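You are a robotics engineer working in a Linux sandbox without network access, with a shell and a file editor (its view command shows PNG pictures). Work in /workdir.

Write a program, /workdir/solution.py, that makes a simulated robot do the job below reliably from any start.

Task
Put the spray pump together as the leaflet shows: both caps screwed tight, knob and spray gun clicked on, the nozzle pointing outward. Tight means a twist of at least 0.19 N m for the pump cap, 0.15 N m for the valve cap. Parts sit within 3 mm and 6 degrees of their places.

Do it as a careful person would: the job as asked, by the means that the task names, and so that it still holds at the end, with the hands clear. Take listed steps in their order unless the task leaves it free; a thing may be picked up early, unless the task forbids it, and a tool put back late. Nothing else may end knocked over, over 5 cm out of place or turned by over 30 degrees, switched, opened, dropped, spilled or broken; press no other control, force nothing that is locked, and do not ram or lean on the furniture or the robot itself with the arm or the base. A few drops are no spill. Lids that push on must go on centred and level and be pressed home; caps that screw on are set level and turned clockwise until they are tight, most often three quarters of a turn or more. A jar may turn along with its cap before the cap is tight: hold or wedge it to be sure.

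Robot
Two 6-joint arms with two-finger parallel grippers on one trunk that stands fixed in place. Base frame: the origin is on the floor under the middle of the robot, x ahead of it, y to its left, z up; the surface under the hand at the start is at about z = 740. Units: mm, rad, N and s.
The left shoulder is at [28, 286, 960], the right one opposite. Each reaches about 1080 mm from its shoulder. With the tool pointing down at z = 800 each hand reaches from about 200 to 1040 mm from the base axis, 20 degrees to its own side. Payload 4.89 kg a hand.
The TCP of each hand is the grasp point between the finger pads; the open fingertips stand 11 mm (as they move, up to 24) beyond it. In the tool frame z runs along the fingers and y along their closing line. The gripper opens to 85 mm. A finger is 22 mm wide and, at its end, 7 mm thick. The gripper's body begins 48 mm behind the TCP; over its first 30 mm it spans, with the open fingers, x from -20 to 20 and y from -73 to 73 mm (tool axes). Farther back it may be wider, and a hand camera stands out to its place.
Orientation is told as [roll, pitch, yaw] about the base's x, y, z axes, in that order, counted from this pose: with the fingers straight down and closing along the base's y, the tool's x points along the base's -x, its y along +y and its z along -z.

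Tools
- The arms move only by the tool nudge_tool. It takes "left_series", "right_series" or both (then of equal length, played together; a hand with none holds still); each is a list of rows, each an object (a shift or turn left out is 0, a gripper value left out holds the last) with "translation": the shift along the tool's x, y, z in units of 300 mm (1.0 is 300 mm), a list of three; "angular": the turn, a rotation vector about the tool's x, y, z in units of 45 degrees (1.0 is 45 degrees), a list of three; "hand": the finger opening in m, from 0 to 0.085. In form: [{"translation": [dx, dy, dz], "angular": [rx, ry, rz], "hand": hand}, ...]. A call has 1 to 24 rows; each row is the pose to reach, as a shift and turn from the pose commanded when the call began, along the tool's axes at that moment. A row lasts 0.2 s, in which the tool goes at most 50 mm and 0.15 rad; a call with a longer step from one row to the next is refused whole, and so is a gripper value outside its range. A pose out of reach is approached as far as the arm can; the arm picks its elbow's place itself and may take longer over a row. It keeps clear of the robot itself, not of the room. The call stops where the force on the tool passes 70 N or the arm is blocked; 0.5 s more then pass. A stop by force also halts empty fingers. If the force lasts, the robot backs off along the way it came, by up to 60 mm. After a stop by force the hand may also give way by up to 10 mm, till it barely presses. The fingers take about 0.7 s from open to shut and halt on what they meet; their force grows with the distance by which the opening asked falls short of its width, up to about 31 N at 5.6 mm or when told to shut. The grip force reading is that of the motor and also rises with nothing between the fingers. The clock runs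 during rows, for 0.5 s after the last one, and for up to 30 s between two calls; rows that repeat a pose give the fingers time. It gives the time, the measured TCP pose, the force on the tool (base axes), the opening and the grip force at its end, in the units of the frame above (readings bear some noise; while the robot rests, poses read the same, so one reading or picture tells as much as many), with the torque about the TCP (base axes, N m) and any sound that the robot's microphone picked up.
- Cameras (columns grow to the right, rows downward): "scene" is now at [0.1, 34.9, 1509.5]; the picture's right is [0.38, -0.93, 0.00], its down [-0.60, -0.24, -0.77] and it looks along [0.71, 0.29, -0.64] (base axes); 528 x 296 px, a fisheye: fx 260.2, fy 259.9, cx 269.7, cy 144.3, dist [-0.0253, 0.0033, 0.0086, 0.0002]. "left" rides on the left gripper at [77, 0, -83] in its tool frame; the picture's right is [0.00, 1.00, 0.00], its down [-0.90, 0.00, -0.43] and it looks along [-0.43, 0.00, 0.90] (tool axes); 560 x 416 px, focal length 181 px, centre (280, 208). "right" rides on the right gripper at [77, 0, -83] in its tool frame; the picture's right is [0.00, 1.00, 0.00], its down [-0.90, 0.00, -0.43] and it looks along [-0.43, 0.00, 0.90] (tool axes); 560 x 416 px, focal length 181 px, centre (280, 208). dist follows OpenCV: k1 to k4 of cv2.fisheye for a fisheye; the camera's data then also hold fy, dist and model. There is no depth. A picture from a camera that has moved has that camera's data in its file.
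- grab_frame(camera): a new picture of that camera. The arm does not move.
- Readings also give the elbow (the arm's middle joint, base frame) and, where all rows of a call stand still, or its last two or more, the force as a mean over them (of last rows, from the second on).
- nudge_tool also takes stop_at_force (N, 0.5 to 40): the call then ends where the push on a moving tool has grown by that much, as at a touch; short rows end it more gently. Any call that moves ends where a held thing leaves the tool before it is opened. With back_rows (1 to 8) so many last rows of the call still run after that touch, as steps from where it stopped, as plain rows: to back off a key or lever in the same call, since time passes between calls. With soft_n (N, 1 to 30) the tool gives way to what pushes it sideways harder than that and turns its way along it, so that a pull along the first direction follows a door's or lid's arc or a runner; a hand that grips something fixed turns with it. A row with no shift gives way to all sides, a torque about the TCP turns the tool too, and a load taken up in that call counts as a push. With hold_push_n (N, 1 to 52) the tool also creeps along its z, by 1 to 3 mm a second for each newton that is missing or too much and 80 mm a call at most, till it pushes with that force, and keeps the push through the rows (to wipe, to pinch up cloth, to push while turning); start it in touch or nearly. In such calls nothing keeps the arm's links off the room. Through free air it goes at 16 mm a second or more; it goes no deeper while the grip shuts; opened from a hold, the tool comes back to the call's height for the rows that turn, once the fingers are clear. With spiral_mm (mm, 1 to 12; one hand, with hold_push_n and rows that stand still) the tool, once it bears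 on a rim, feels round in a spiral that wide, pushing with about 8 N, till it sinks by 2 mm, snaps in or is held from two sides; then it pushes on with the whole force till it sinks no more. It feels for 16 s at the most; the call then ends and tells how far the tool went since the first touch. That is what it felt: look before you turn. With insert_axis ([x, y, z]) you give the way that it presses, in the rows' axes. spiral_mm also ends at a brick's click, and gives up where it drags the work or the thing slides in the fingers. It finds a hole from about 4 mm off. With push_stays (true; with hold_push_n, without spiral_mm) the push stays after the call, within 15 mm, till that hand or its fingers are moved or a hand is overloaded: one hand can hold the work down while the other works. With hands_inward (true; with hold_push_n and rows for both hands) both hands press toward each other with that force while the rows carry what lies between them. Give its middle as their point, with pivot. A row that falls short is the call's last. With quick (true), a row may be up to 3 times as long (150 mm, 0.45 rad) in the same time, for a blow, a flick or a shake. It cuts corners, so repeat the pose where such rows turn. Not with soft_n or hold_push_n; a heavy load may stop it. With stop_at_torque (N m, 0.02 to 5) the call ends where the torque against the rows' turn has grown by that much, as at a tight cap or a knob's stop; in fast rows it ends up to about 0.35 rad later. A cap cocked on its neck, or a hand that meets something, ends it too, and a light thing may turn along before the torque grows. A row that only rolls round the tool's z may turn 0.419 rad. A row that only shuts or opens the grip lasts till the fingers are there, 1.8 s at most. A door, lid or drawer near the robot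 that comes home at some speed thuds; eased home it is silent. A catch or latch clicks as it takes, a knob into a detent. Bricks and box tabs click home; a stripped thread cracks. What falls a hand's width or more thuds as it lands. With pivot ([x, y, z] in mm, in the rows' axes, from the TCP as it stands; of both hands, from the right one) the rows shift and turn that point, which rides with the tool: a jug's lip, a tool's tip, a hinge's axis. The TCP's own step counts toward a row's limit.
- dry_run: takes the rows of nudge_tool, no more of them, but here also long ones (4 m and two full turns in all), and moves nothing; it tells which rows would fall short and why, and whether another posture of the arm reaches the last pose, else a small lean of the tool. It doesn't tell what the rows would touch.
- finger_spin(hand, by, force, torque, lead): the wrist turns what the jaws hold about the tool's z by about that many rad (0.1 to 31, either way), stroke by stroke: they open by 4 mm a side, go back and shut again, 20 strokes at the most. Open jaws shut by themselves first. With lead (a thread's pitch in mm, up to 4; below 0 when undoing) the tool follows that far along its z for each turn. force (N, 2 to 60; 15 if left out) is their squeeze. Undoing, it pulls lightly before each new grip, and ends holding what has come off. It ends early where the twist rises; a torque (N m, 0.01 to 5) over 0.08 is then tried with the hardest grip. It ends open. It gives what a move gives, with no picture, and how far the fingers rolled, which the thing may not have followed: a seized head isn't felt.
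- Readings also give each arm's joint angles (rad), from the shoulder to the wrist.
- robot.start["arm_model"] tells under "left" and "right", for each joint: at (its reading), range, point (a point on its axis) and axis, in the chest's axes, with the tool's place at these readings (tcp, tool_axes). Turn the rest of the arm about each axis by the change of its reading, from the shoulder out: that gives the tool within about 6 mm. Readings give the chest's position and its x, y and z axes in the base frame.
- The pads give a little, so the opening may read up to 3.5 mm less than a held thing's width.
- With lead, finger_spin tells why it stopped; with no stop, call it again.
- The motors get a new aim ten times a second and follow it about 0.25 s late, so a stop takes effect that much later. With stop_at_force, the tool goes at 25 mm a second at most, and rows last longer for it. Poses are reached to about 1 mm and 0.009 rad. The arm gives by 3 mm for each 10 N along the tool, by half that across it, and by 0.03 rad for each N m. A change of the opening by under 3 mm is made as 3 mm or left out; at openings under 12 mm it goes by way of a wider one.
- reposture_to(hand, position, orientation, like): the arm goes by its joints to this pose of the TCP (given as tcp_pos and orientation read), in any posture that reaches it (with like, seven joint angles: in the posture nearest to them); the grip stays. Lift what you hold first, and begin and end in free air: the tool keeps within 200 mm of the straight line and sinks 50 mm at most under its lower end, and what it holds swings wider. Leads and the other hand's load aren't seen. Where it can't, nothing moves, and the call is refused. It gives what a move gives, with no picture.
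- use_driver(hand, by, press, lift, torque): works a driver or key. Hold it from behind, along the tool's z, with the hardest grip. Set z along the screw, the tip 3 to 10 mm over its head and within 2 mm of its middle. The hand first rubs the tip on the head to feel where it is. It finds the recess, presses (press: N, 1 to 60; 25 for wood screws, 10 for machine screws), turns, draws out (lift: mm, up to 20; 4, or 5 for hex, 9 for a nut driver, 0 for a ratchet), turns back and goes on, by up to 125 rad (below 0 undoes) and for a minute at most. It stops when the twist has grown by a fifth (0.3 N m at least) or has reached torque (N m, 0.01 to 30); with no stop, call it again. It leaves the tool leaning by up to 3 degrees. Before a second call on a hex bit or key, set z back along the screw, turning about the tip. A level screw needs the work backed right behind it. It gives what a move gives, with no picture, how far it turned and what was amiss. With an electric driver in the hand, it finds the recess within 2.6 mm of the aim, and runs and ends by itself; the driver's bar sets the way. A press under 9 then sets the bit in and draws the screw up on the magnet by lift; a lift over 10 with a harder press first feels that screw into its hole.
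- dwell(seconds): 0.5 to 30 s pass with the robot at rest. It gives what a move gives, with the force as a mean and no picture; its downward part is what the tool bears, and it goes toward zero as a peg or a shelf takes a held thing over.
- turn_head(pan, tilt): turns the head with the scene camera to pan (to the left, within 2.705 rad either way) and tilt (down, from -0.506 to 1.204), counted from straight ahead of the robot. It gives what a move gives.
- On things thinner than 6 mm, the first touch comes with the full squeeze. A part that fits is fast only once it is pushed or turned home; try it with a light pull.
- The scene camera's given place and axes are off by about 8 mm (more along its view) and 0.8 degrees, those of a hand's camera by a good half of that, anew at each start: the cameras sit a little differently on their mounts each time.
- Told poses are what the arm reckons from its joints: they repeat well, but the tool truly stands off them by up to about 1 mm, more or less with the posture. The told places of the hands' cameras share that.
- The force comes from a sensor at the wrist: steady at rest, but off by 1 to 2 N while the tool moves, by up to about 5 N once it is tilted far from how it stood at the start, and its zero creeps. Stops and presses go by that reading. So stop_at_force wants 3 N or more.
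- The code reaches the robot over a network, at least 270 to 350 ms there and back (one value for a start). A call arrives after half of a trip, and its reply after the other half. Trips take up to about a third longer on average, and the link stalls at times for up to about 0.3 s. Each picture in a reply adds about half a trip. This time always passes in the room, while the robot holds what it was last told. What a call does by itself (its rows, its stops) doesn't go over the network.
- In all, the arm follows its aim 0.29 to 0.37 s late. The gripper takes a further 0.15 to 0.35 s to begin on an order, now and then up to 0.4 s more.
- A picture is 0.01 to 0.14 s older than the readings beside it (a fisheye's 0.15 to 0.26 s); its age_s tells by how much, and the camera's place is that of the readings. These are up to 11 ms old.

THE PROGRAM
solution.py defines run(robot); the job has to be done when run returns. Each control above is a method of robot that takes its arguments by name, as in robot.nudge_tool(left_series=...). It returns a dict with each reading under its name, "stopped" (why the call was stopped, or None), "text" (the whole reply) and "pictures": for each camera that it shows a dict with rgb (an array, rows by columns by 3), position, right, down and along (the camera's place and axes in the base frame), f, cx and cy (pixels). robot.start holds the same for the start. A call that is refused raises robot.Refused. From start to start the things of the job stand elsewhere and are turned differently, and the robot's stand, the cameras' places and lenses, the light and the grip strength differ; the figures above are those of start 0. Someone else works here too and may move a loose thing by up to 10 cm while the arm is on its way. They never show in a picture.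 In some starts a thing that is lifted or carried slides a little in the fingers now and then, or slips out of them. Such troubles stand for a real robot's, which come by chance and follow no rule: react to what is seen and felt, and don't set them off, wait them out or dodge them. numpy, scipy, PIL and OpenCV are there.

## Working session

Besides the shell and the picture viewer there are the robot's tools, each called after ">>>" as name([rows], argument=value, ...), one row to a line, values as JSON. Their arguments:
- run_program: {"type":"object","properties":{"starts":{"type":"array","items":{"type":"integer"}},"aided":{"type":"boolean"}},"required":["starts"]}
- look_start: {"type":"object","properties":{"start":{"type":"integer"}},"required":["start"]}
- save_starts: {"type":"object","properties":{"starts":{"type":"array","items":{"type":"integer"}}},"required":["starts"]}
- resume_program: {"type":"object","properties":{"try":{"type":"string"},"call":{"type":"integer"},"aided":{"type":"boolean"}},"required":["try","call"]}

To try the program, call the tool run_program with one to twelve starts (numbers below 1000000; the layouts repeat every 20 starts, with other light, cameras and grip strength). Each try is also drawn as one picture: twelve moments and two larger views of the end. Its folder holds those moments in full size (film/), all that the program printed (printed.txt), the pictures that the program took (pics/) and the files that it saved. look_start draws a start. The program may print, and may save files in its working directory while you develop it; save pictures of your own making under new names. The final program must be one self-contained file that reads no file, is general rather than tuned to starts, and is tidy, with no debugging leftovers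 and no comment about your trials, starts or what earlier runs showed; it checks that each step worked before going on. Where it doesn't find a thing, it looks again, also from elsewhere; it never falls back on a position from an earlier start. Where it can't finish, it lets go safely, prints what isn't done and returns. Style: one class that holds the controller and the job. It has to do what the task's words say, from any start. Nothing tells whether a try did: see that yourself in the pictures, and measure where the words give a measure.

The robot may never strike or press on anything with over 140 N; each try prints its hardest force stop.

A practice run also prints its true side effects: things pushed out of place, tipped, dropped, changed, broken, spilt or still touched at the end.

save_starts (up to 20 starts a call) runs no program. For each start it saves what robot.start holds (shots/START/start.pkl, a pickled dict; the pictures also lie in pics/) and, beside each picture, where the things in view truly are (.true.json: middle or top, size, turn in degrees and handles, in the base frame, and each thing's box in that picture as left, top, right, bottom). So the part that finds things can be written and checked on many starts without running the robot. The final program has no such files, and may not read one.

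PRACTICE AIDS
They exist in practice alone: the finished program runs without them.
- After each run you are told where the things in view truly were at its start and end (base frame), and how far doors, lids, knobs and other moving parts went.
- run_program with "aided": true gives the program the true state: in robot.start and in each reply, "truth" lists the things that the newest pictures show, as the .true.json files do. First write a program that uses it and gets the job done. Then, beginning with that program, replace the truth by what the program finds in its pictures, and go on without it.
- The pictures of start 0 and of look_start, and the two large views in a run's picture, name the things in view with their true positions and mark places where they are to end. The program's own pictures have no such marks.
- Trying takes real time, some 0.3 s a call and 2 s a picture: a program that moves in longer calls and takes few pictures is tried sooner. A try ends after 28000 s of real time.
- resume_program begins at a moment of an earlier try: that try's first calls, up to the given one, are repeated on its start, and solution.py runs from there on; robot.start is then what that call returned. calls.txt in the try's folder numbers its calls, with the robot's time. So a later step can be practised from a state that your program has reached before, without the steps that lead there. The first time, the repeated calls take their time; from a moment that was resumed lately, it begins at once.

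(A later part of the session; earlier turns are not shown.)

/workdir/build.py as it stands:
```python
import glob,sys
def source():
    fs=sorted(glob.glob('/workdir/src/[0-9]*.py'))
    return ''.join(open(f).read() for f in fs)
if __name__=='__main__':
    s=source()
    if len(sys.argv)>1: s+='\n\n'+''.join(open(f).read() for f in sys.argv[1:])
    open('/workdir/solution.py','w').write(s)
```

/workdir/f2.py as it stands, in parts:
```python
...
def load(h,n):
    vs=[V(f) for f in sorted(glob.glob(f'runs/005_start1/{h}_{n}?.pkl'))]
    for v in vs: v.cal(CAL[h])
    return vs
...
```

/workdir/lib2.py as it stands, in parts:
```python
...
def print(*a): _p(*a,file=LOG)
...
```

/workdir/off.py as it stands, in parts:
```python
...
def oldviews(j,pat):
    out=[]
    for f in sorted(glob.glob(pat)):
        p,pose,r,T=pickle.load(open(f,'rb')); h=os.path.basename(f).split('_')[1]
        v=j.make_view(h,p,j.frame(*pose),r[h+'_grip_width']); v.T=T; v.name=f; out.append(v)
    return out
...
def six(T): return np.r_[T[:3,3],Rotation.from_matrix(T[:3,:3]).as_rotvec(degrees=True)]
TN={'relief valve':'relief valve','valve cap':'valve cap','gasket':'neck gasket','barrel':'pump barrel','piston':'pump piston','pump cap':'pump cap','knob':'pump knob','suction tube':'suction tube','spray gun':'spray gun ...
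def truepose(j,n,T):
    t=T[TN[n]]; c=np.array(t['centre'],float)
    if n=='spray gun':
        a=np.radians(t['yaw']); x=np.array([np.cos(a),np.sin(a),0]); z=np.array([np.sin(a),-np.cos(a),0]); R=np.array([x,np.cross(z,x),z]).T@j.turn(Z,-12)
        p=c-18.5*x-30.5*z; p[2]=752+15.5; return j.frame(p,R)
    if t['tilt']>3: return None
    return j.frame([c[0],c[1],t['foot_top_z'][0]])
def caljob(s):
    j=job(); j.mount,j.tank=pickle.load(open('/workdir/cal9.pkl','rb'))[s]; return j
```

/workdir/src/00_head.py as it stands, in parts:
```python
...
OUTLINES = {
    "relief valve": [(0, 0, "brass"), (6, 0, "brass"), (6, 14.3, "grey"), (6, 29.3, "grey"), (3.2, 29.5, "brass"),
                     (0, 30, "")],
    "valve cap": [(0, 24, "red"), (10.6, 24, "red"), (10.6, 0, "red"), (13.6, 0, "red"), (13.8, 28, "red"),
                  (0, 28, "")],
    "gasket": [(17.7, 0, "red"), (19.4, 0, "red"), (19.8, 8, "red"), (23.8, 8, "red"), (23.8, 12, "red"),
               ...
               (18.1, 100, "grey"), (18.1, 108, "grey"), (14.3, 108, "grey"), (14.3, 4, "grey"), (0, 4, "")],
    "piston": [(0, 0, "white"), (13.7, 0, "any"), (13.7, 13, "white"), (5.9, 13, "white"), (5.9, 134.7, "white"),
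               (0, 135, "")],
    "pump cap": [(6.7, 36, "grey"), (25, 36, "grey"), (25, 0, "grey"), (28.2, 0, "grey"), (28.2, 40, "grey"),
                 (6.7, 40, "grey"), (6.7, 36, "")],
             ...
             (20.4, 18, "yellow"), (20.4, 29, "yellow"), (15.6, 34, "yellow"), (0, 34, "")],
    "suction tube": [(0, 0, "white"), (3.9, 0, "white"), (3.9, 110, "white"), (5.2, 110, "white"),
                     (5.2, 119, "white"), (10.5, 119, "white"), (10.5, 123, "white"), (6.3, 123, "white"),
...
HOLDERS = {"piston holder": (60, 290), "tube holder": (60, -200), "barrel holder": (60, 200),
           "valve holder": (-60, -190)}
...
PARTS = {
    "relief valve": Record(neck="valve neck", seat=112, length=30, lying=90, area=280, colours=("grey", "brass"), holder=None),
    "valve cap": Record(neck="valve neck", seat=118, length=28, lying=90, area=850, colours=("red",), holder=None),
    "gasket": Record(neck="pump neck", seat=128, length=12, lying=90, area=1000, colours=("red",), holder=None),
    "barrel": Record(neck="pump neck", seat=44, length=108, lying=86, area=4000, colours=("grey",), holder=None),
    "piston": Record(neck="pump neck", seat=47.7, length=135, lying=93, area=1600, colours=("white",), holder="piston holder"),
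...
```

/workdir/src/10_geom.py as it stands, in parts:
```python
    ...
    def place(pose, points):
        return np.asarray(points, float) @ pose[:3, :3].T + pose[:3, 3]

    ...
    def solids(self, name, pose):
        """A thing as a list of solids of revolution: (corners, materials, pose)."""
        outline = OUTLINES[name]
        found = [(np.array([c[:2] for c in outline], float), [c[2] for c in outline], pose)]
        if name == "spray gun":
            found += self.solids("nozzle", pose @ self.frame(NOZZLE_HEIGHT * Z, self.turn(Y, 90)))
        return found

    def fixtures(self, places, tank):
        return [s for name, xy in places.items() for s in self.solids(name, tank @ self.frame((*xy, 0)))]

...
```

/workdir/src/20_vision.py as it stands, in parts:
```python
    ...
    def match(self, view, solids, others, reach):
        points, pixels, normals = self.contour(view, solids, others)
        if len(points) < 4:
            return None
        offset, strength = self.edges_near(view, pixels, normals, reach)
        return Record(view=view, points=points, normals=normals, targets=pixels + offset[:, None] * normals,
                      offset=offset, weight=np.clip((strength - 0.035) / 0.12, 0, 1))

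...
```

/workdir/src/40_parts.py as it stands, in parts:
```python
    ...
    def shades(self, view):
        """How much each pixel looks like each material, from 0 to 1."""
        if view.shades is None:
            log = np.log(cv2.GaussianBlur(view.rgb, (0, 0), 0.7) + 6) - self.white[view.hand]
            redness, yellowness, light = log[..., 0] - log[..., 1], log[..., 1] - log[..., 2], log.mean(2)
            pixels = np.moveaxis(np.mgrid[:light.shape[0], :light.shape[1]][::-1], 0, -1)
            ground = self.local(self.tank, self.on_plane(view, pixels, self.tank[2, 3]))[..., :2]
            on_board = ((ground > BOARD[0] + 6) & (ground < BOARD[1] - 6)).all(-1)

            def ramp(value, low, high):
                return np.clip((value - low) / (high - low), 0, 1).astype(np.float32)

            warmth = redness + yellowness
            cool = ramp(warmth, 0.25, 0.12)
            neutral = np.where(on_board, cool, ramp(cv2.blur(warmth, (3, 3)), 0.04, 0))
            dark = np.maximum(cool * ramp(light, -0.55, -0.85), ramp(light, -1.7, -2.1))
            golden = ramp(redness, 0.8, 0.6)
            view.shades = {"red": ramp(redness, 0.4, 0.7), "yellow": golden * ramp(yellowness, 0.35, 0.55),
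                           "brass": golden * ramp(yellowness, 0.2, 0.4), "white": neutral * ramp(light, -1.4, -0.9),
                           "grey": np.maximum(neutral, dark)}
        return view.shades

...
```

View /workdir/pics/a.png

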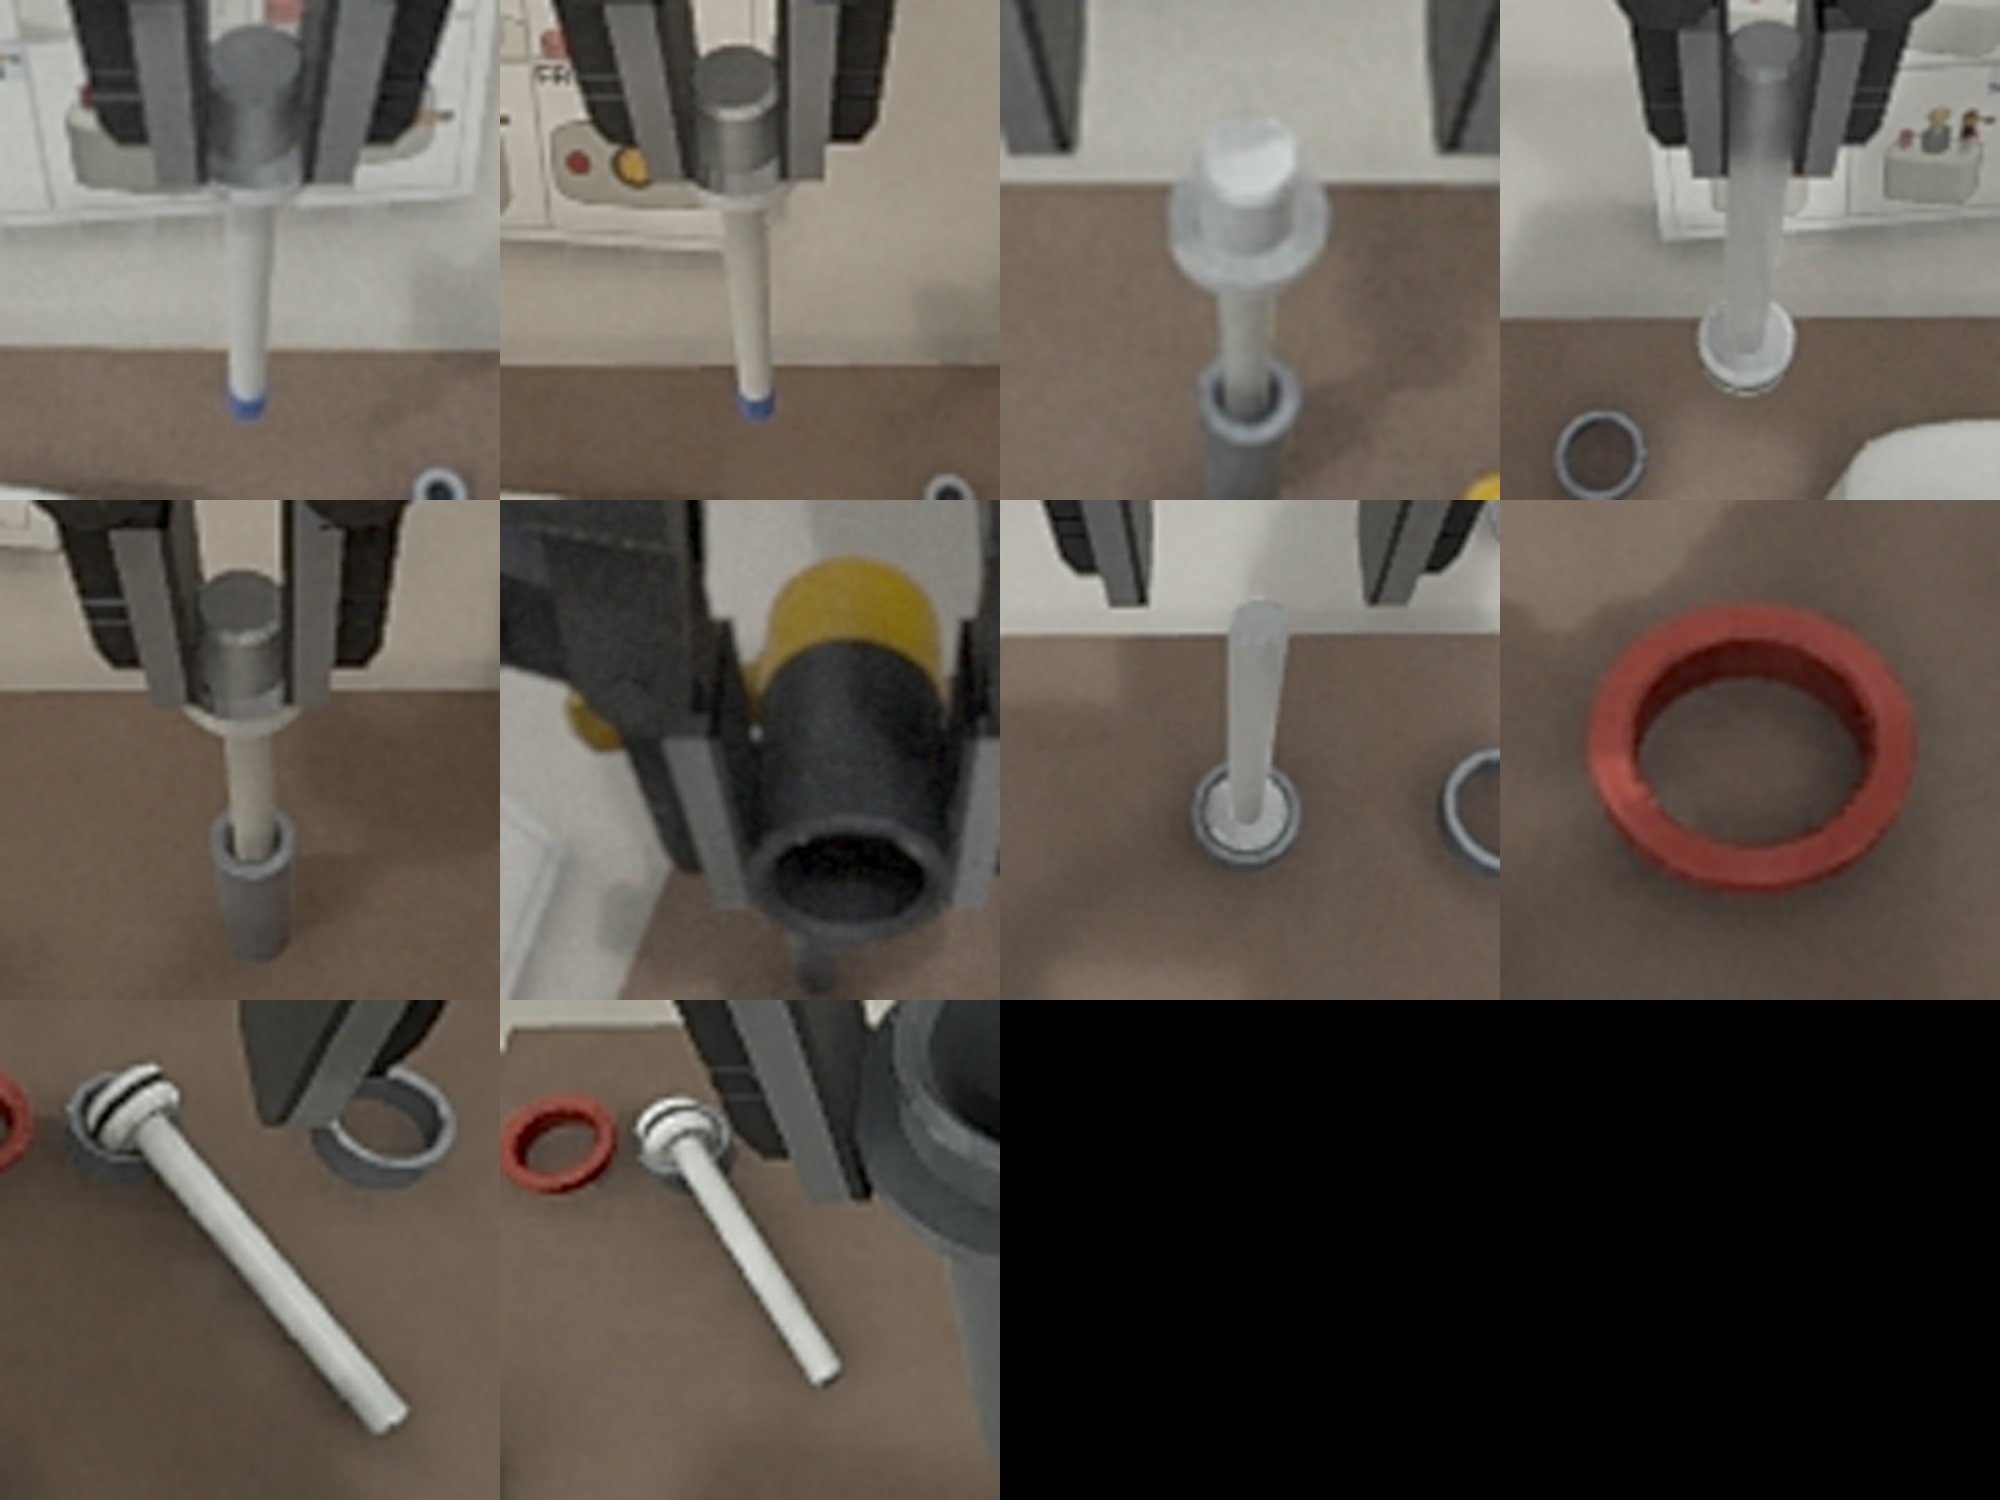

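```bash
cd /workdir && python3 - <<'E'
s=open('src/00_head.py').read()
a=s.index('    "piston": [(0, 0'); b=s.index('    "pump cap": [(6.7')
s=s[:a]+'''    "piston": [(0, 0, "white"), (13.7, 0, "white"), (13.7, 5, "grey"), (13.7, 8.5, "white"), (13.7, 13, "white"),
               (5.9, 13, "white"), (5.9, 135, "white"), (0, 135, "")],
'''+s[b:]
s=s.replace('"suction tube": [(0, 0, "white"), (3.9, 0, "white"), (3.9, 110, "white"),','"suction tube": [(0, 0, "blue"), (4.3, 0, "blue"), (4.3, 12, "white"), (3.9, 12, "white"), (3.9, 110, "white"),')
open('src/00_head.py','w').write(s)
s=open('src/40_parts.py').read()
s=s.replace('''"grey": np.maximum(neutral, dark)}''','''"grey": np.maximum(neutral, dark), "blue": ramp(warmth, -0.1, -0.35)}''')
open('src/40_parts.py','w').write(s)
E
cat > f5.py <<'E'
from off import *
import sys
J={s:caljob(s) for s in (2,3,4,5)}
for n in sys.argv[1:]:
    sets=[]
    for s,j in J.items():
        vs=oldviews(j,f'runs/009_start{s}/*{TN[n]}_*.pkl')
        if len(vs)<4: continue
        P=truepose(j,n,vs[0].T)
        if P is None: continue
        oth=j.fixtures(HOLDERS,j.tank)
        lean=2 if n=='suction tube' else 0
        sets.append([j,vs[:2],P,(1.5,1.5,0.3,lean,lean,4) if n!='spray gun' else (2,2,.5,3,3,3),oth,np.eye(3)])
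        if vs[3].opening>5 and n!='gasket' and not(n=='spray gun' and s==4):
            P=truepose(j,n,vs[2].T); v=vs[3]; P=v.tool@np.linalg.inv(vs[2].tool)@P
            sets.append([j,[v],P,(0.6,1,0.3,0.6,0.3,0) if n!='spray gun' else (2,2,1,3,3,3),[],v.tool[:3,:3]])
    O=[list(c) for c in OUTLINES[n]]
    par=[(0,r) for r in sorted({c[0] for c in O}) if r>0]+[(1,z) for z in sorted({c[1] for c in O}) if 0<z<PARTS[n].length]
    x=np.zeros(len(par))
    def setm(x):
        d=dict(zip(par,x)); OUTLINES[n]=[(c[0]+d.get((0,c[0]),0),c[1]+d.get((1,c[1]),0),c[2]) for c in O]
    def cost(x):
        setm(x); c=[]
        for (j,vs,_,_,oth,_),P in zip(sets,poses):
            for v in vs:
                m=j.match(v,j.solids(n,P),oth,1.5)
                if m: c.append(np.mean(m.weight*np.exp(-0.5*(m.offset/0.5)**2)))
        return -np.mean(c)+0.002*((x/np.array([0.7 if p[0]==0 else 2 for p in par]))**2).sum()
    for it in range(3):
        setm(x)
        poses=[j.fit(lambda p:j.solids(n,p),P,vs,sp,ax,j.place(P,[0,0,PARTS[n].length-10]),oth)[0] for j,vs,P,sp,oth,ax in sets]
        c0=cost(x)
        if it==0: print(n,'start',c0)
        for k in range(len(x)):
            for d in np.array([-.6,-.25,.25,.6])*(1 if par[k][0]==0 else 2)/(1+it*0.7):
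                y=x.copy(); y[k]+=d; c=cost(y)
                if c<c0-3e-4: c0,x=c,y
    setm(x); print('  ',round(c0,3),[(round(float(a),1),round(float(b),1)) for a,b,_ in OUTLINES[n]])
E
python3 f5.py 'relief valve' 'valve cap' gasket barrel piston > o1.txt & python3 f5.py 'pump cap' knob 'suction tube' 'spray gun' > o2.txt; wait; cat o1.txt o2.txt
```

```text
relief valve start -0.5933944193901384
   -0.633 [(0.0, 0.0), (6.2, 0.0), (6.2, 14.5), (6.2, 27.8), (3.2, 29.8), (0.0, 30.0)]
valve cap start -0.6749642421376885
   -0.709 [(0.0, 24.0), (10.6, 24.0), (10.6, 0.0), (12.9, 0.0), (13.8, 28.0), (0.0, 28.0)]
gasket start -0.6849252460255238
   -0.718 [(17.7, 0.0), (19.4, 0.0), (19.8, 8.5), (24.1, 8.5), (24.1, 12.0), (17.7, 12.0), (17.7, 0.0)]
barrel start -0.5673940059704892
   -0.624 [(0.0, 0.0), (17.0, 0.0), (17.0, 97.3), (23.9, 97.3), (23.9, 100.8), (18.4, 100.8), (18.4, 108.0), (14.1, 108.0), (14.1, 4.0), (0.0, 4.0)]
piston start -0.5736543085870838
   -0.613 [(0.0, 0.0), (13.7, 0.0), (13.7, 6.4), (13.7, 9.7), (13.7, 12.8), (6.3, 12.8), (6.3, 135.0), (0.0, 135.0)]
pump cap start -0.49292037740621697
   -0.501 [(6.5, 36.5), (25.0, 36.5), (25.0, 0.0), (28.2, 0.0), (28.2, 40.0), (6.5, 40.0), (6.5, 36.5)]
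knob start -0.6312400923723053
   -0.675 [(0.0, 14.0), (6.2, 14.0), (6.2, 0.0), (10.9, 0.0), (10.9, 19.5), (20.8, 19.5), (20.8, 29.0), (15.7, 34.0), (0.0, 34.0)]
suction tube start -0.5867623242401214
   -0.619 [(0.0, 0.0), (4.0, 0.0), (4.0, 14.1), (4.0, 14.1), (4.0, 109.8), (5.0, 109.8), (5.0, 119.5), (10.8, 119.5), (10.8, 122.5), (6.3, 122.5), (6.3, 136.0), (0.0, 136.0)]
spray gun start -0.5866329604293952
   -0.611 [(0.0, 30.0), (11.2, 30.0), (11.2, 0.0), (14.8, 0.0), (14.8, 33.5), (15.2, 33.5), (15.2, 53.0), (12.5, 56.0), (6.3, 56.0), (6.3, 61.0), (0.0, 61.0)]
```

```bash
cd /workdir && cat runs/007_start1/calls.txt | cut -c1-170 | sed -n 1,200p | grep -n -i -B3 -A3 spin | head -60; grep -n -i -A14 "spin" runs/007_start1/printed.txt | cut -c1-400 | head -90; grep -n -B6 -A8 finger_spin runs/007_start1/solution.py | cut -c1-260
```

```text
54-54 102.6 s grab_frame
55-55 105.7 s nudge_tool
56-56 107.3 s nudge_tool
57:57 136.8 s finger_spin
58:58 167.4 s finger_spin
59:59 182.2 s finger_spin
60-60 183.4 s nudge_tool
61-61 185.4 s nudge_tool
62-62 185.8 s grab_frame
--
124-124 304.2 s grab_frame
125-125 309.0 s nudge_tool
126-126 310.6 s nudge_tool
127:127 330.7 s finger_spin
128:128 359.9 s finger_spin
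129:129 383.9 s finger_spin
130-130 385.2 s nudge_tool
131-131 387.3 s nudge_tool
132-132 387.7 s grab_frame
7:spin | [535.9, 120.4, 910.3] [-0.005, 0.002, -2.854] F [-0.2, 0.6, -0.5] Tz 0.01 w 70.8 0.1 | [535.0, 120.0, 892.0] 85.0 0 | ['fingers rolled: 6.004', 'strokes: 3']
8:spin | [534.4, 120.3, 908.3] [-0.005, 0.002, -2.566] F [0.5, 0.0, -1.1] Tz 0.01 w 70.8 0.1 | [535.0, 121.0, 889.0] 102.0 0 | ['fingers rolled: 6.004', 'strokes: 3']
9:spin | [534.5, 120.4, 908.5] [0.003, -0.011, 0.958] F [-0.3, -0.1, -1.2] Tz 0.01 w 71.2 0.0 | [534.0, 120.0, 888.0] 67.0 0 | ['fingers rolled: 0.628', 'strokes: 2', 'stopped: the twist at the wrist rose to the torque asked for']
10-open | [534.5, 120.4, 908.5] [0.003, -0.011, 0.958] F [-0.4, -0.1, -0.9] Tz 0.0 w 71.2 0.1 | [534.0, 120.0, 888.0] 67.0 0 | []
11-left | [534.5, 120.5, 1040.2] [0.003, -0.011, 0.958] F [0.8, -1.0, -1.5] Tz 0.01 w 71.2 0.1 | [534.0, 120.0, 888.0] 67.0 0 | []
12-at pump knob | [434.5, -211.5, 789.8] [-0.004, 0.0, 0.006] F [-0.9, 0.1, 0.5] Tz 0.01 w 61.6 0.1 | [434.0, -212.0, 769.0] -145.0 0 | []
13-gripped | [434.5, -211.7, 789.8] [-0.004, 0.0, 0.006] F [-0.6, 0.1, 0.4] Tz 0.01 w 41.2 40.6 | [434.0, -212.0, 769.0] -145.0 0 | []
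14-lifted | [433.9, -212.0, 997.7] [-0.004, 0.0, 0.006] F [-0.5, -0.3, -0.4] Tz -0.01 w 41.2 40.8 | [433.0, -212.0, 977.0] -145.0 0 | []
15-hover | [535.7, 120.0, 977.6] [-0.004, -0.007, 0.003] F [-0.2, -0.5, 0.1] Tz 0.01 w 41.2 40.6 | [535.0, 120.0, 957.0] -145.0 0 | []
16-down bottom=921.9 | [535.6, 120.6, 960.1] [-0.003, -0.005, 0.003] F [-0.8, -0.4, 1.9] Tz 0.0 w 41.2 40.5 | [535.0, 120.0, 939.0] -145.0 0 | ['stopped in row 7 (right hand): the force on the tool changed']
17-pushed 10 | [535.3, 120.7, 959.3] [-0.002, -0.007, 0.004] F [-1.1, -0.6, 9.9] Tz 0.0 w 41.2 41.1 | [535.0, 121.0, 939.0] -145.0 0 | []
18-pushed 15 | [535.6, 120.6, 959.1] [-0.002, -0.007, 0.004] F [-1.2, -1.1, 13.9] Tz 0.01 w 41.2 40.2 | [535.0, 121.0, 939.0] -145.0 0 | []
19-pushed 20 | [535.7, 120.5, 958.3] [-0.004, -0.007, 0.004] F [-2.3, -1.4, 18.4] Tz 0.01 w 41.2 40.8 | [535.0, 120.0, 938.0] -145.0 0 | ['heard: snap']
20-pushed 25 | [535.7, 120.7, 958.2] [-0.004, -0.007, 0.004] F [-3.1, -2.8, 24.3] Tz -0.01 w 41.2 41.2 | [535.0, 121.0, 938.0] -145.0 0 | []
21-pushed 30 | [536.1, 120.6, 958.0] [-0.002, -0.011, 0.004] F [-3.4, -2.8, 29.6] Tz 0.01 w 41.2 41.1 | [536.0, 121.0, 938.0] -145.0 1 | []
22-pull | [536.0, 120.5, 962.9] [-0.004, -0.005, 0.003] F [-0.9, -0.1, -0.3] Tz -0.03 w 41.2 41.2 | [536.0, 120.0, 942.0] -145.0 1 | []
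23-pull | [536.0, 120.5, 962.9] [-0.004, -0.005, 0.003] F [-0.9, -0.1, -0.3] Tz -0.03 w 41.2 41.2 | [535.0, 120.0, 872.0] -91.0 1 | []
61-    def leave(h,n,w):
62-        b.grip(h,w+14); b.say(h,'open',n); p,R=b.pose(h); b.move(h,[p[0],p[1],1040]); b.shot(h,n+'_done'); b.say(h,'left',n)
63-    h='left'
64-    n='pump cap'; off=pick(h,n,57,18); carry(h,n,off,tk,935); down(h,n,off,tk,862)
65-    b.still(h,hold_push_n=6); b.say(h,'pushed',n)
66-    for i in range(4):
67:        r=b.call('finger_spin',hand=h,by=6.0,force=20,torque=0.35,lead=2.5); b.say(h,'spin',n)
68-        if r['stopped']: break
69-    leave(h,n,57)
70-    b.move(h,[500,450,1050],R0)
71-    h='right'
72-    n='pump knob'; off=pick(h,n,41,16); carry(h,n,off,tk,935); down(h,n,off,tk,905)
73-    for f in (10,15,20,25,30): b.still(h,hold_push_n=f); b.say(h,'pushed %d'%f,n)
74-    p,R=b.pose(h); b.move(h,p+[0,0,20],step=4,stop_at_force=5); b.say(h,'pull',n); b.say(h,'pull','pump piston')
75-    down(h,n,off,tk,905)
```

```bash
cd /workdir && python3 - <<'E'
import pickle,numpy as np
np.set_printoptions(precision=2,suppress=True,linewidth=170)
s=pickle.load(open('shots/0/start.pkl','rb'))
print([k for k in s])
for h in('left','right'):
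    m=s['arm_model'][h]; print(m)
p=s['pictures']['left']; print({k:v for k,v in p.items() if k!='rgb'})
p,pose,r,T=pickle.load(open('runs/009_start2/006_left_cal.pkl','rb')); print({k:v for k,v in r.items() if k not in('truth','arm_model')})
p,pose,r,T=pickle.load(open('runs/009_start2/014_right_cal.pkl','rb')); print({k:v for k,v in r.items() if k.startswith('right')})
E
```

```text
['stopped', 'text', 'clock', 'left_tcp_pos', 'left_orientation', 'left_wrist_force', 'left_ft_torque', 'left_grip_width', 'left_grasp_force', 'left_joint angles', 'left_elbow', 'right_tcp_pos', 'right_orientation', 'right_wrist_force', 'right_ft_torque', 'right_grip_width', 'right_grasp_force', 'right_joint angles', 'right_elbow', 'chest position', 'chest axes', 'head pan, tilt', 'pictures', 'arm_model']
{'at': [0.23248, 0.06475, 0.0, 1.54723, 1.61199, 1.57062, 0.23318], 'range': [[-2.96706, 2.96706], [-1.65806, 1.95477], [0.0, 0.0], [0.03491, 2.86234], [-1.15192, 4.76475], [-2.96706, 2.96706], [-3.05433, 3.05433]], 'point': [[60.0, 420.0, 0.0], [28.2, 285.7, 0.0], [28.2, 285.7, 0.0], [85.1, 406.9, 424.1], [466.3, 316.6, 408.0], [437.0, 193.0, 408.0], [534.3, 170.0, 308.0]], 'axis': [[0.0, 0.0, -1.0], [0.2304, 0.9731, 0.0], [0.0, 0.0, 0.0], [0.2304, 0.9731, 0.0], [-0.2304, -0.9731, 0.0], [0.9731, -0.2304, 0.0], [0.0001, 0.0002, 1.0]], 'slides': [False, False, False, False, False, False, False], 'tcp': [534.3, 169.9, 165.9], 'tool_axes': [[-1.0, -0.0007, 0.0001], [-0.0007, 1.0, -0.0002], [-0.0001, -0.0002, -1.0]]}
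{'at': [-0.07837, 0.15848, 0.0, 1.61059, 1.76872, 1.57097, -0.07889], 'range': [[-2.96706, 2.96706], [-1.65806, 1.95477], [0.0, 0.0], [0.03491, 2.86234], [-1.15192, 4.76475], [-2.96706, 2.96706], [-3.05433, 3.05433]], 'point': [[60.0, -420.0, 0.0], [70.8, -282.4, 0.0], [70.8, -282.4, 0.0], [127.4, -418.3, 419.7], [510.6, -448.4, 342.5], [520.5, -321.8, 342.5], [620.2, -329.6, 242.4]], 'axis': [[0.0, 0.0, 1.0], [0.0783, 0.9969, 0.0], [0.0, 0.0, 0.0], [0.0783, 0.9969, 0.0], [-0.0783, -0.9969, 0.0], [-0.9969, 0.0783, 0.0004], [-0.0004, -0.0002, -1.0]], 'slides': [False, False, False, False, False, False, False], 'tcp': [620.1, -329.6, 100.4], 'tool_axes': [[-1.0, -0.0005, 0.0004], [-0.0005, 1.0, -0.0002], [-0.0004, -0.0002, -1.0]]}
{'position': array([ 457.4,  169.7, 1210.3]), 'right': array([-0.,  1., -0.]), 'down': array([0.9 , 0.  , 0.43]), 'along': array([ 0.43,  0.  , -0.9 ]), 'f': 181.2, 'cx': 280.0, 'cy': 208.0, 'age_s': 0.024}
{'stopped': None, 'clock': 15.8, 'left_tcp_pos': [590.2, -29.7, 944.7], 'left_orientation': [0.003, 0.002, 1.569], 'left_wrist_force': [-0.4, 0.3, 0.3], 'left_ft_torque': [-0.04, -0.04, 0.01], 'left_grip_width': 85.0, 'left_grasp_force': 0.0, 'left_joint angles': [0.508, 0.534, 0.0, 1.4, 1.93, 1.567, 2.077], 'left_elbow': [244.8, 309.1, 1326.0], 'right_tcp_pos': [584.9, -409.7, 1049.8], 'right_orientation': [-0.002, 0.0, 0.002], 'right_wrist_force': [-0.2, -0.1, 0.1], 'right_ft_torque': [0.01, -0.02, 0.01], 'right_grip_width': 85.0, 'right_grasp_force': 0.0, 'right_joint angles': [-0.237, 0.063, 0.0, 1.745, 1.81, 1.573, -0.239], 'right_elbow': [88.0, -419.1, 1383.9], 'chest position': [0.1, 0.0, 960.1], 'chest axes': [[1.0, 0.0, 0.0], [0.0, 1.0, 0.0], [0.0, 0.0, 1.0]], 'head pan, tilt': [-0.002, 0.798], 'taken': '', "right joints allow a turn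 about the tool's z of": [3.142, -2.793], "left joints allow a turn about the tool's z of": [5.061, -0.873]}
{'right_tcp_pos': [590.2, -30.0, 945.1], 'right_orientation': [0.0, -0.002, 1.571], 'right_wrist_force': [-0.4, -0.3, 0.1], 'right_ft_torque': [0.05, -0.08, 0.0], 'right_grip_width': 85.0, 'right_grasp_force': 0.1, 'right_joint angles': [0.429, 0.45, 0.0, 1.529, 1.979, 1.569, -1.141], 'right_elbow': [225.1, -336.9, 1343.0], "right joints allow a turn about the tool's z of": [4.189, -1.92]}
```

```bash
cd /workdir && cat runs/*/log.txt runs/*/printed.txt | grep -o -E "(stopped|fell short|falls short|short)[^|]*" | cut -c1-220 | sed 's/[0-9]\+/N/g' | sort | uniq -c | sort -rn | head -20; python3 - <<'E'
from off import *
for s in (2,3):
    j=caljob(s); A=[]
    for v in oldviews(j,f'runs/009_start{s}/*left*.pkl'): A.append(six(np.linalg.inv(v.tool)@v.told)[:3])
    print(np.mean(A,0),np.std(A,0),np.abs(A-np.mean(A,0)).max(0))
E
```

```text
      2 stopped: the twist at the wrist rose to the torque asked for']
      2 stopped in row N (right hand): the held thing left the tool; the commanded pose is now the measured one
      2 stopped in row N (right hand): the force on the tool changed']
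      2 stopped in row N (right hand): the force on the tool changed by as much as was asked; the commanded pose now lies on the row's line, as far along as the tool got ["stopped in row N (right hand): the force on the tool cha
      2 stopped in row N (left hand): the force on the tool changed by as much as was asked; the commanded pose now lies on the row's line, as far along as the tool got ["stopped in row N (left hand): the force on the tool chang
      1 stopped': None, 'text': 'right hand would fall short: row N, N (row N: joint N at its end (N is at the shoulder); short by N.N mm and N.N rad; another posture of the arm reaches the last pose)', 'right hand would fall 
      1 stopped', 'text', 'clock', 'left_tcp_pos', 'left_orientation', 'left_wrist_force', 'left_ft_torque', 'left_grip_width', 'left_grasp_force', 'left_joint angles', 'left_elbow', 'right_tcp_pos', 'right_orientation', 'right_
      1 stopped in row N (right hand): the force on the tool passed its limit at N N (the readings are from after the stop); the commanded pose is now the measured one
      1 stopped in row N (right hand): the force on the tool changed by as much as was asked; the commanded pose now lies on the row's line, as far along as the tool got ["stopped in row N (right hand): the force on the tool c
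      1 stopped in row N (right hand): the force on the tool change']
      1 stopped in row N (left hand): the force on the tool changed']
[ 77.37  -0.   -84.15] [0.27 0.26 0.16] [0.8  0.57 0.35]
[ 76.56  -0.12 -83.95] [0.21 0.22 0.22] [0.49 0.4  0.47]
```

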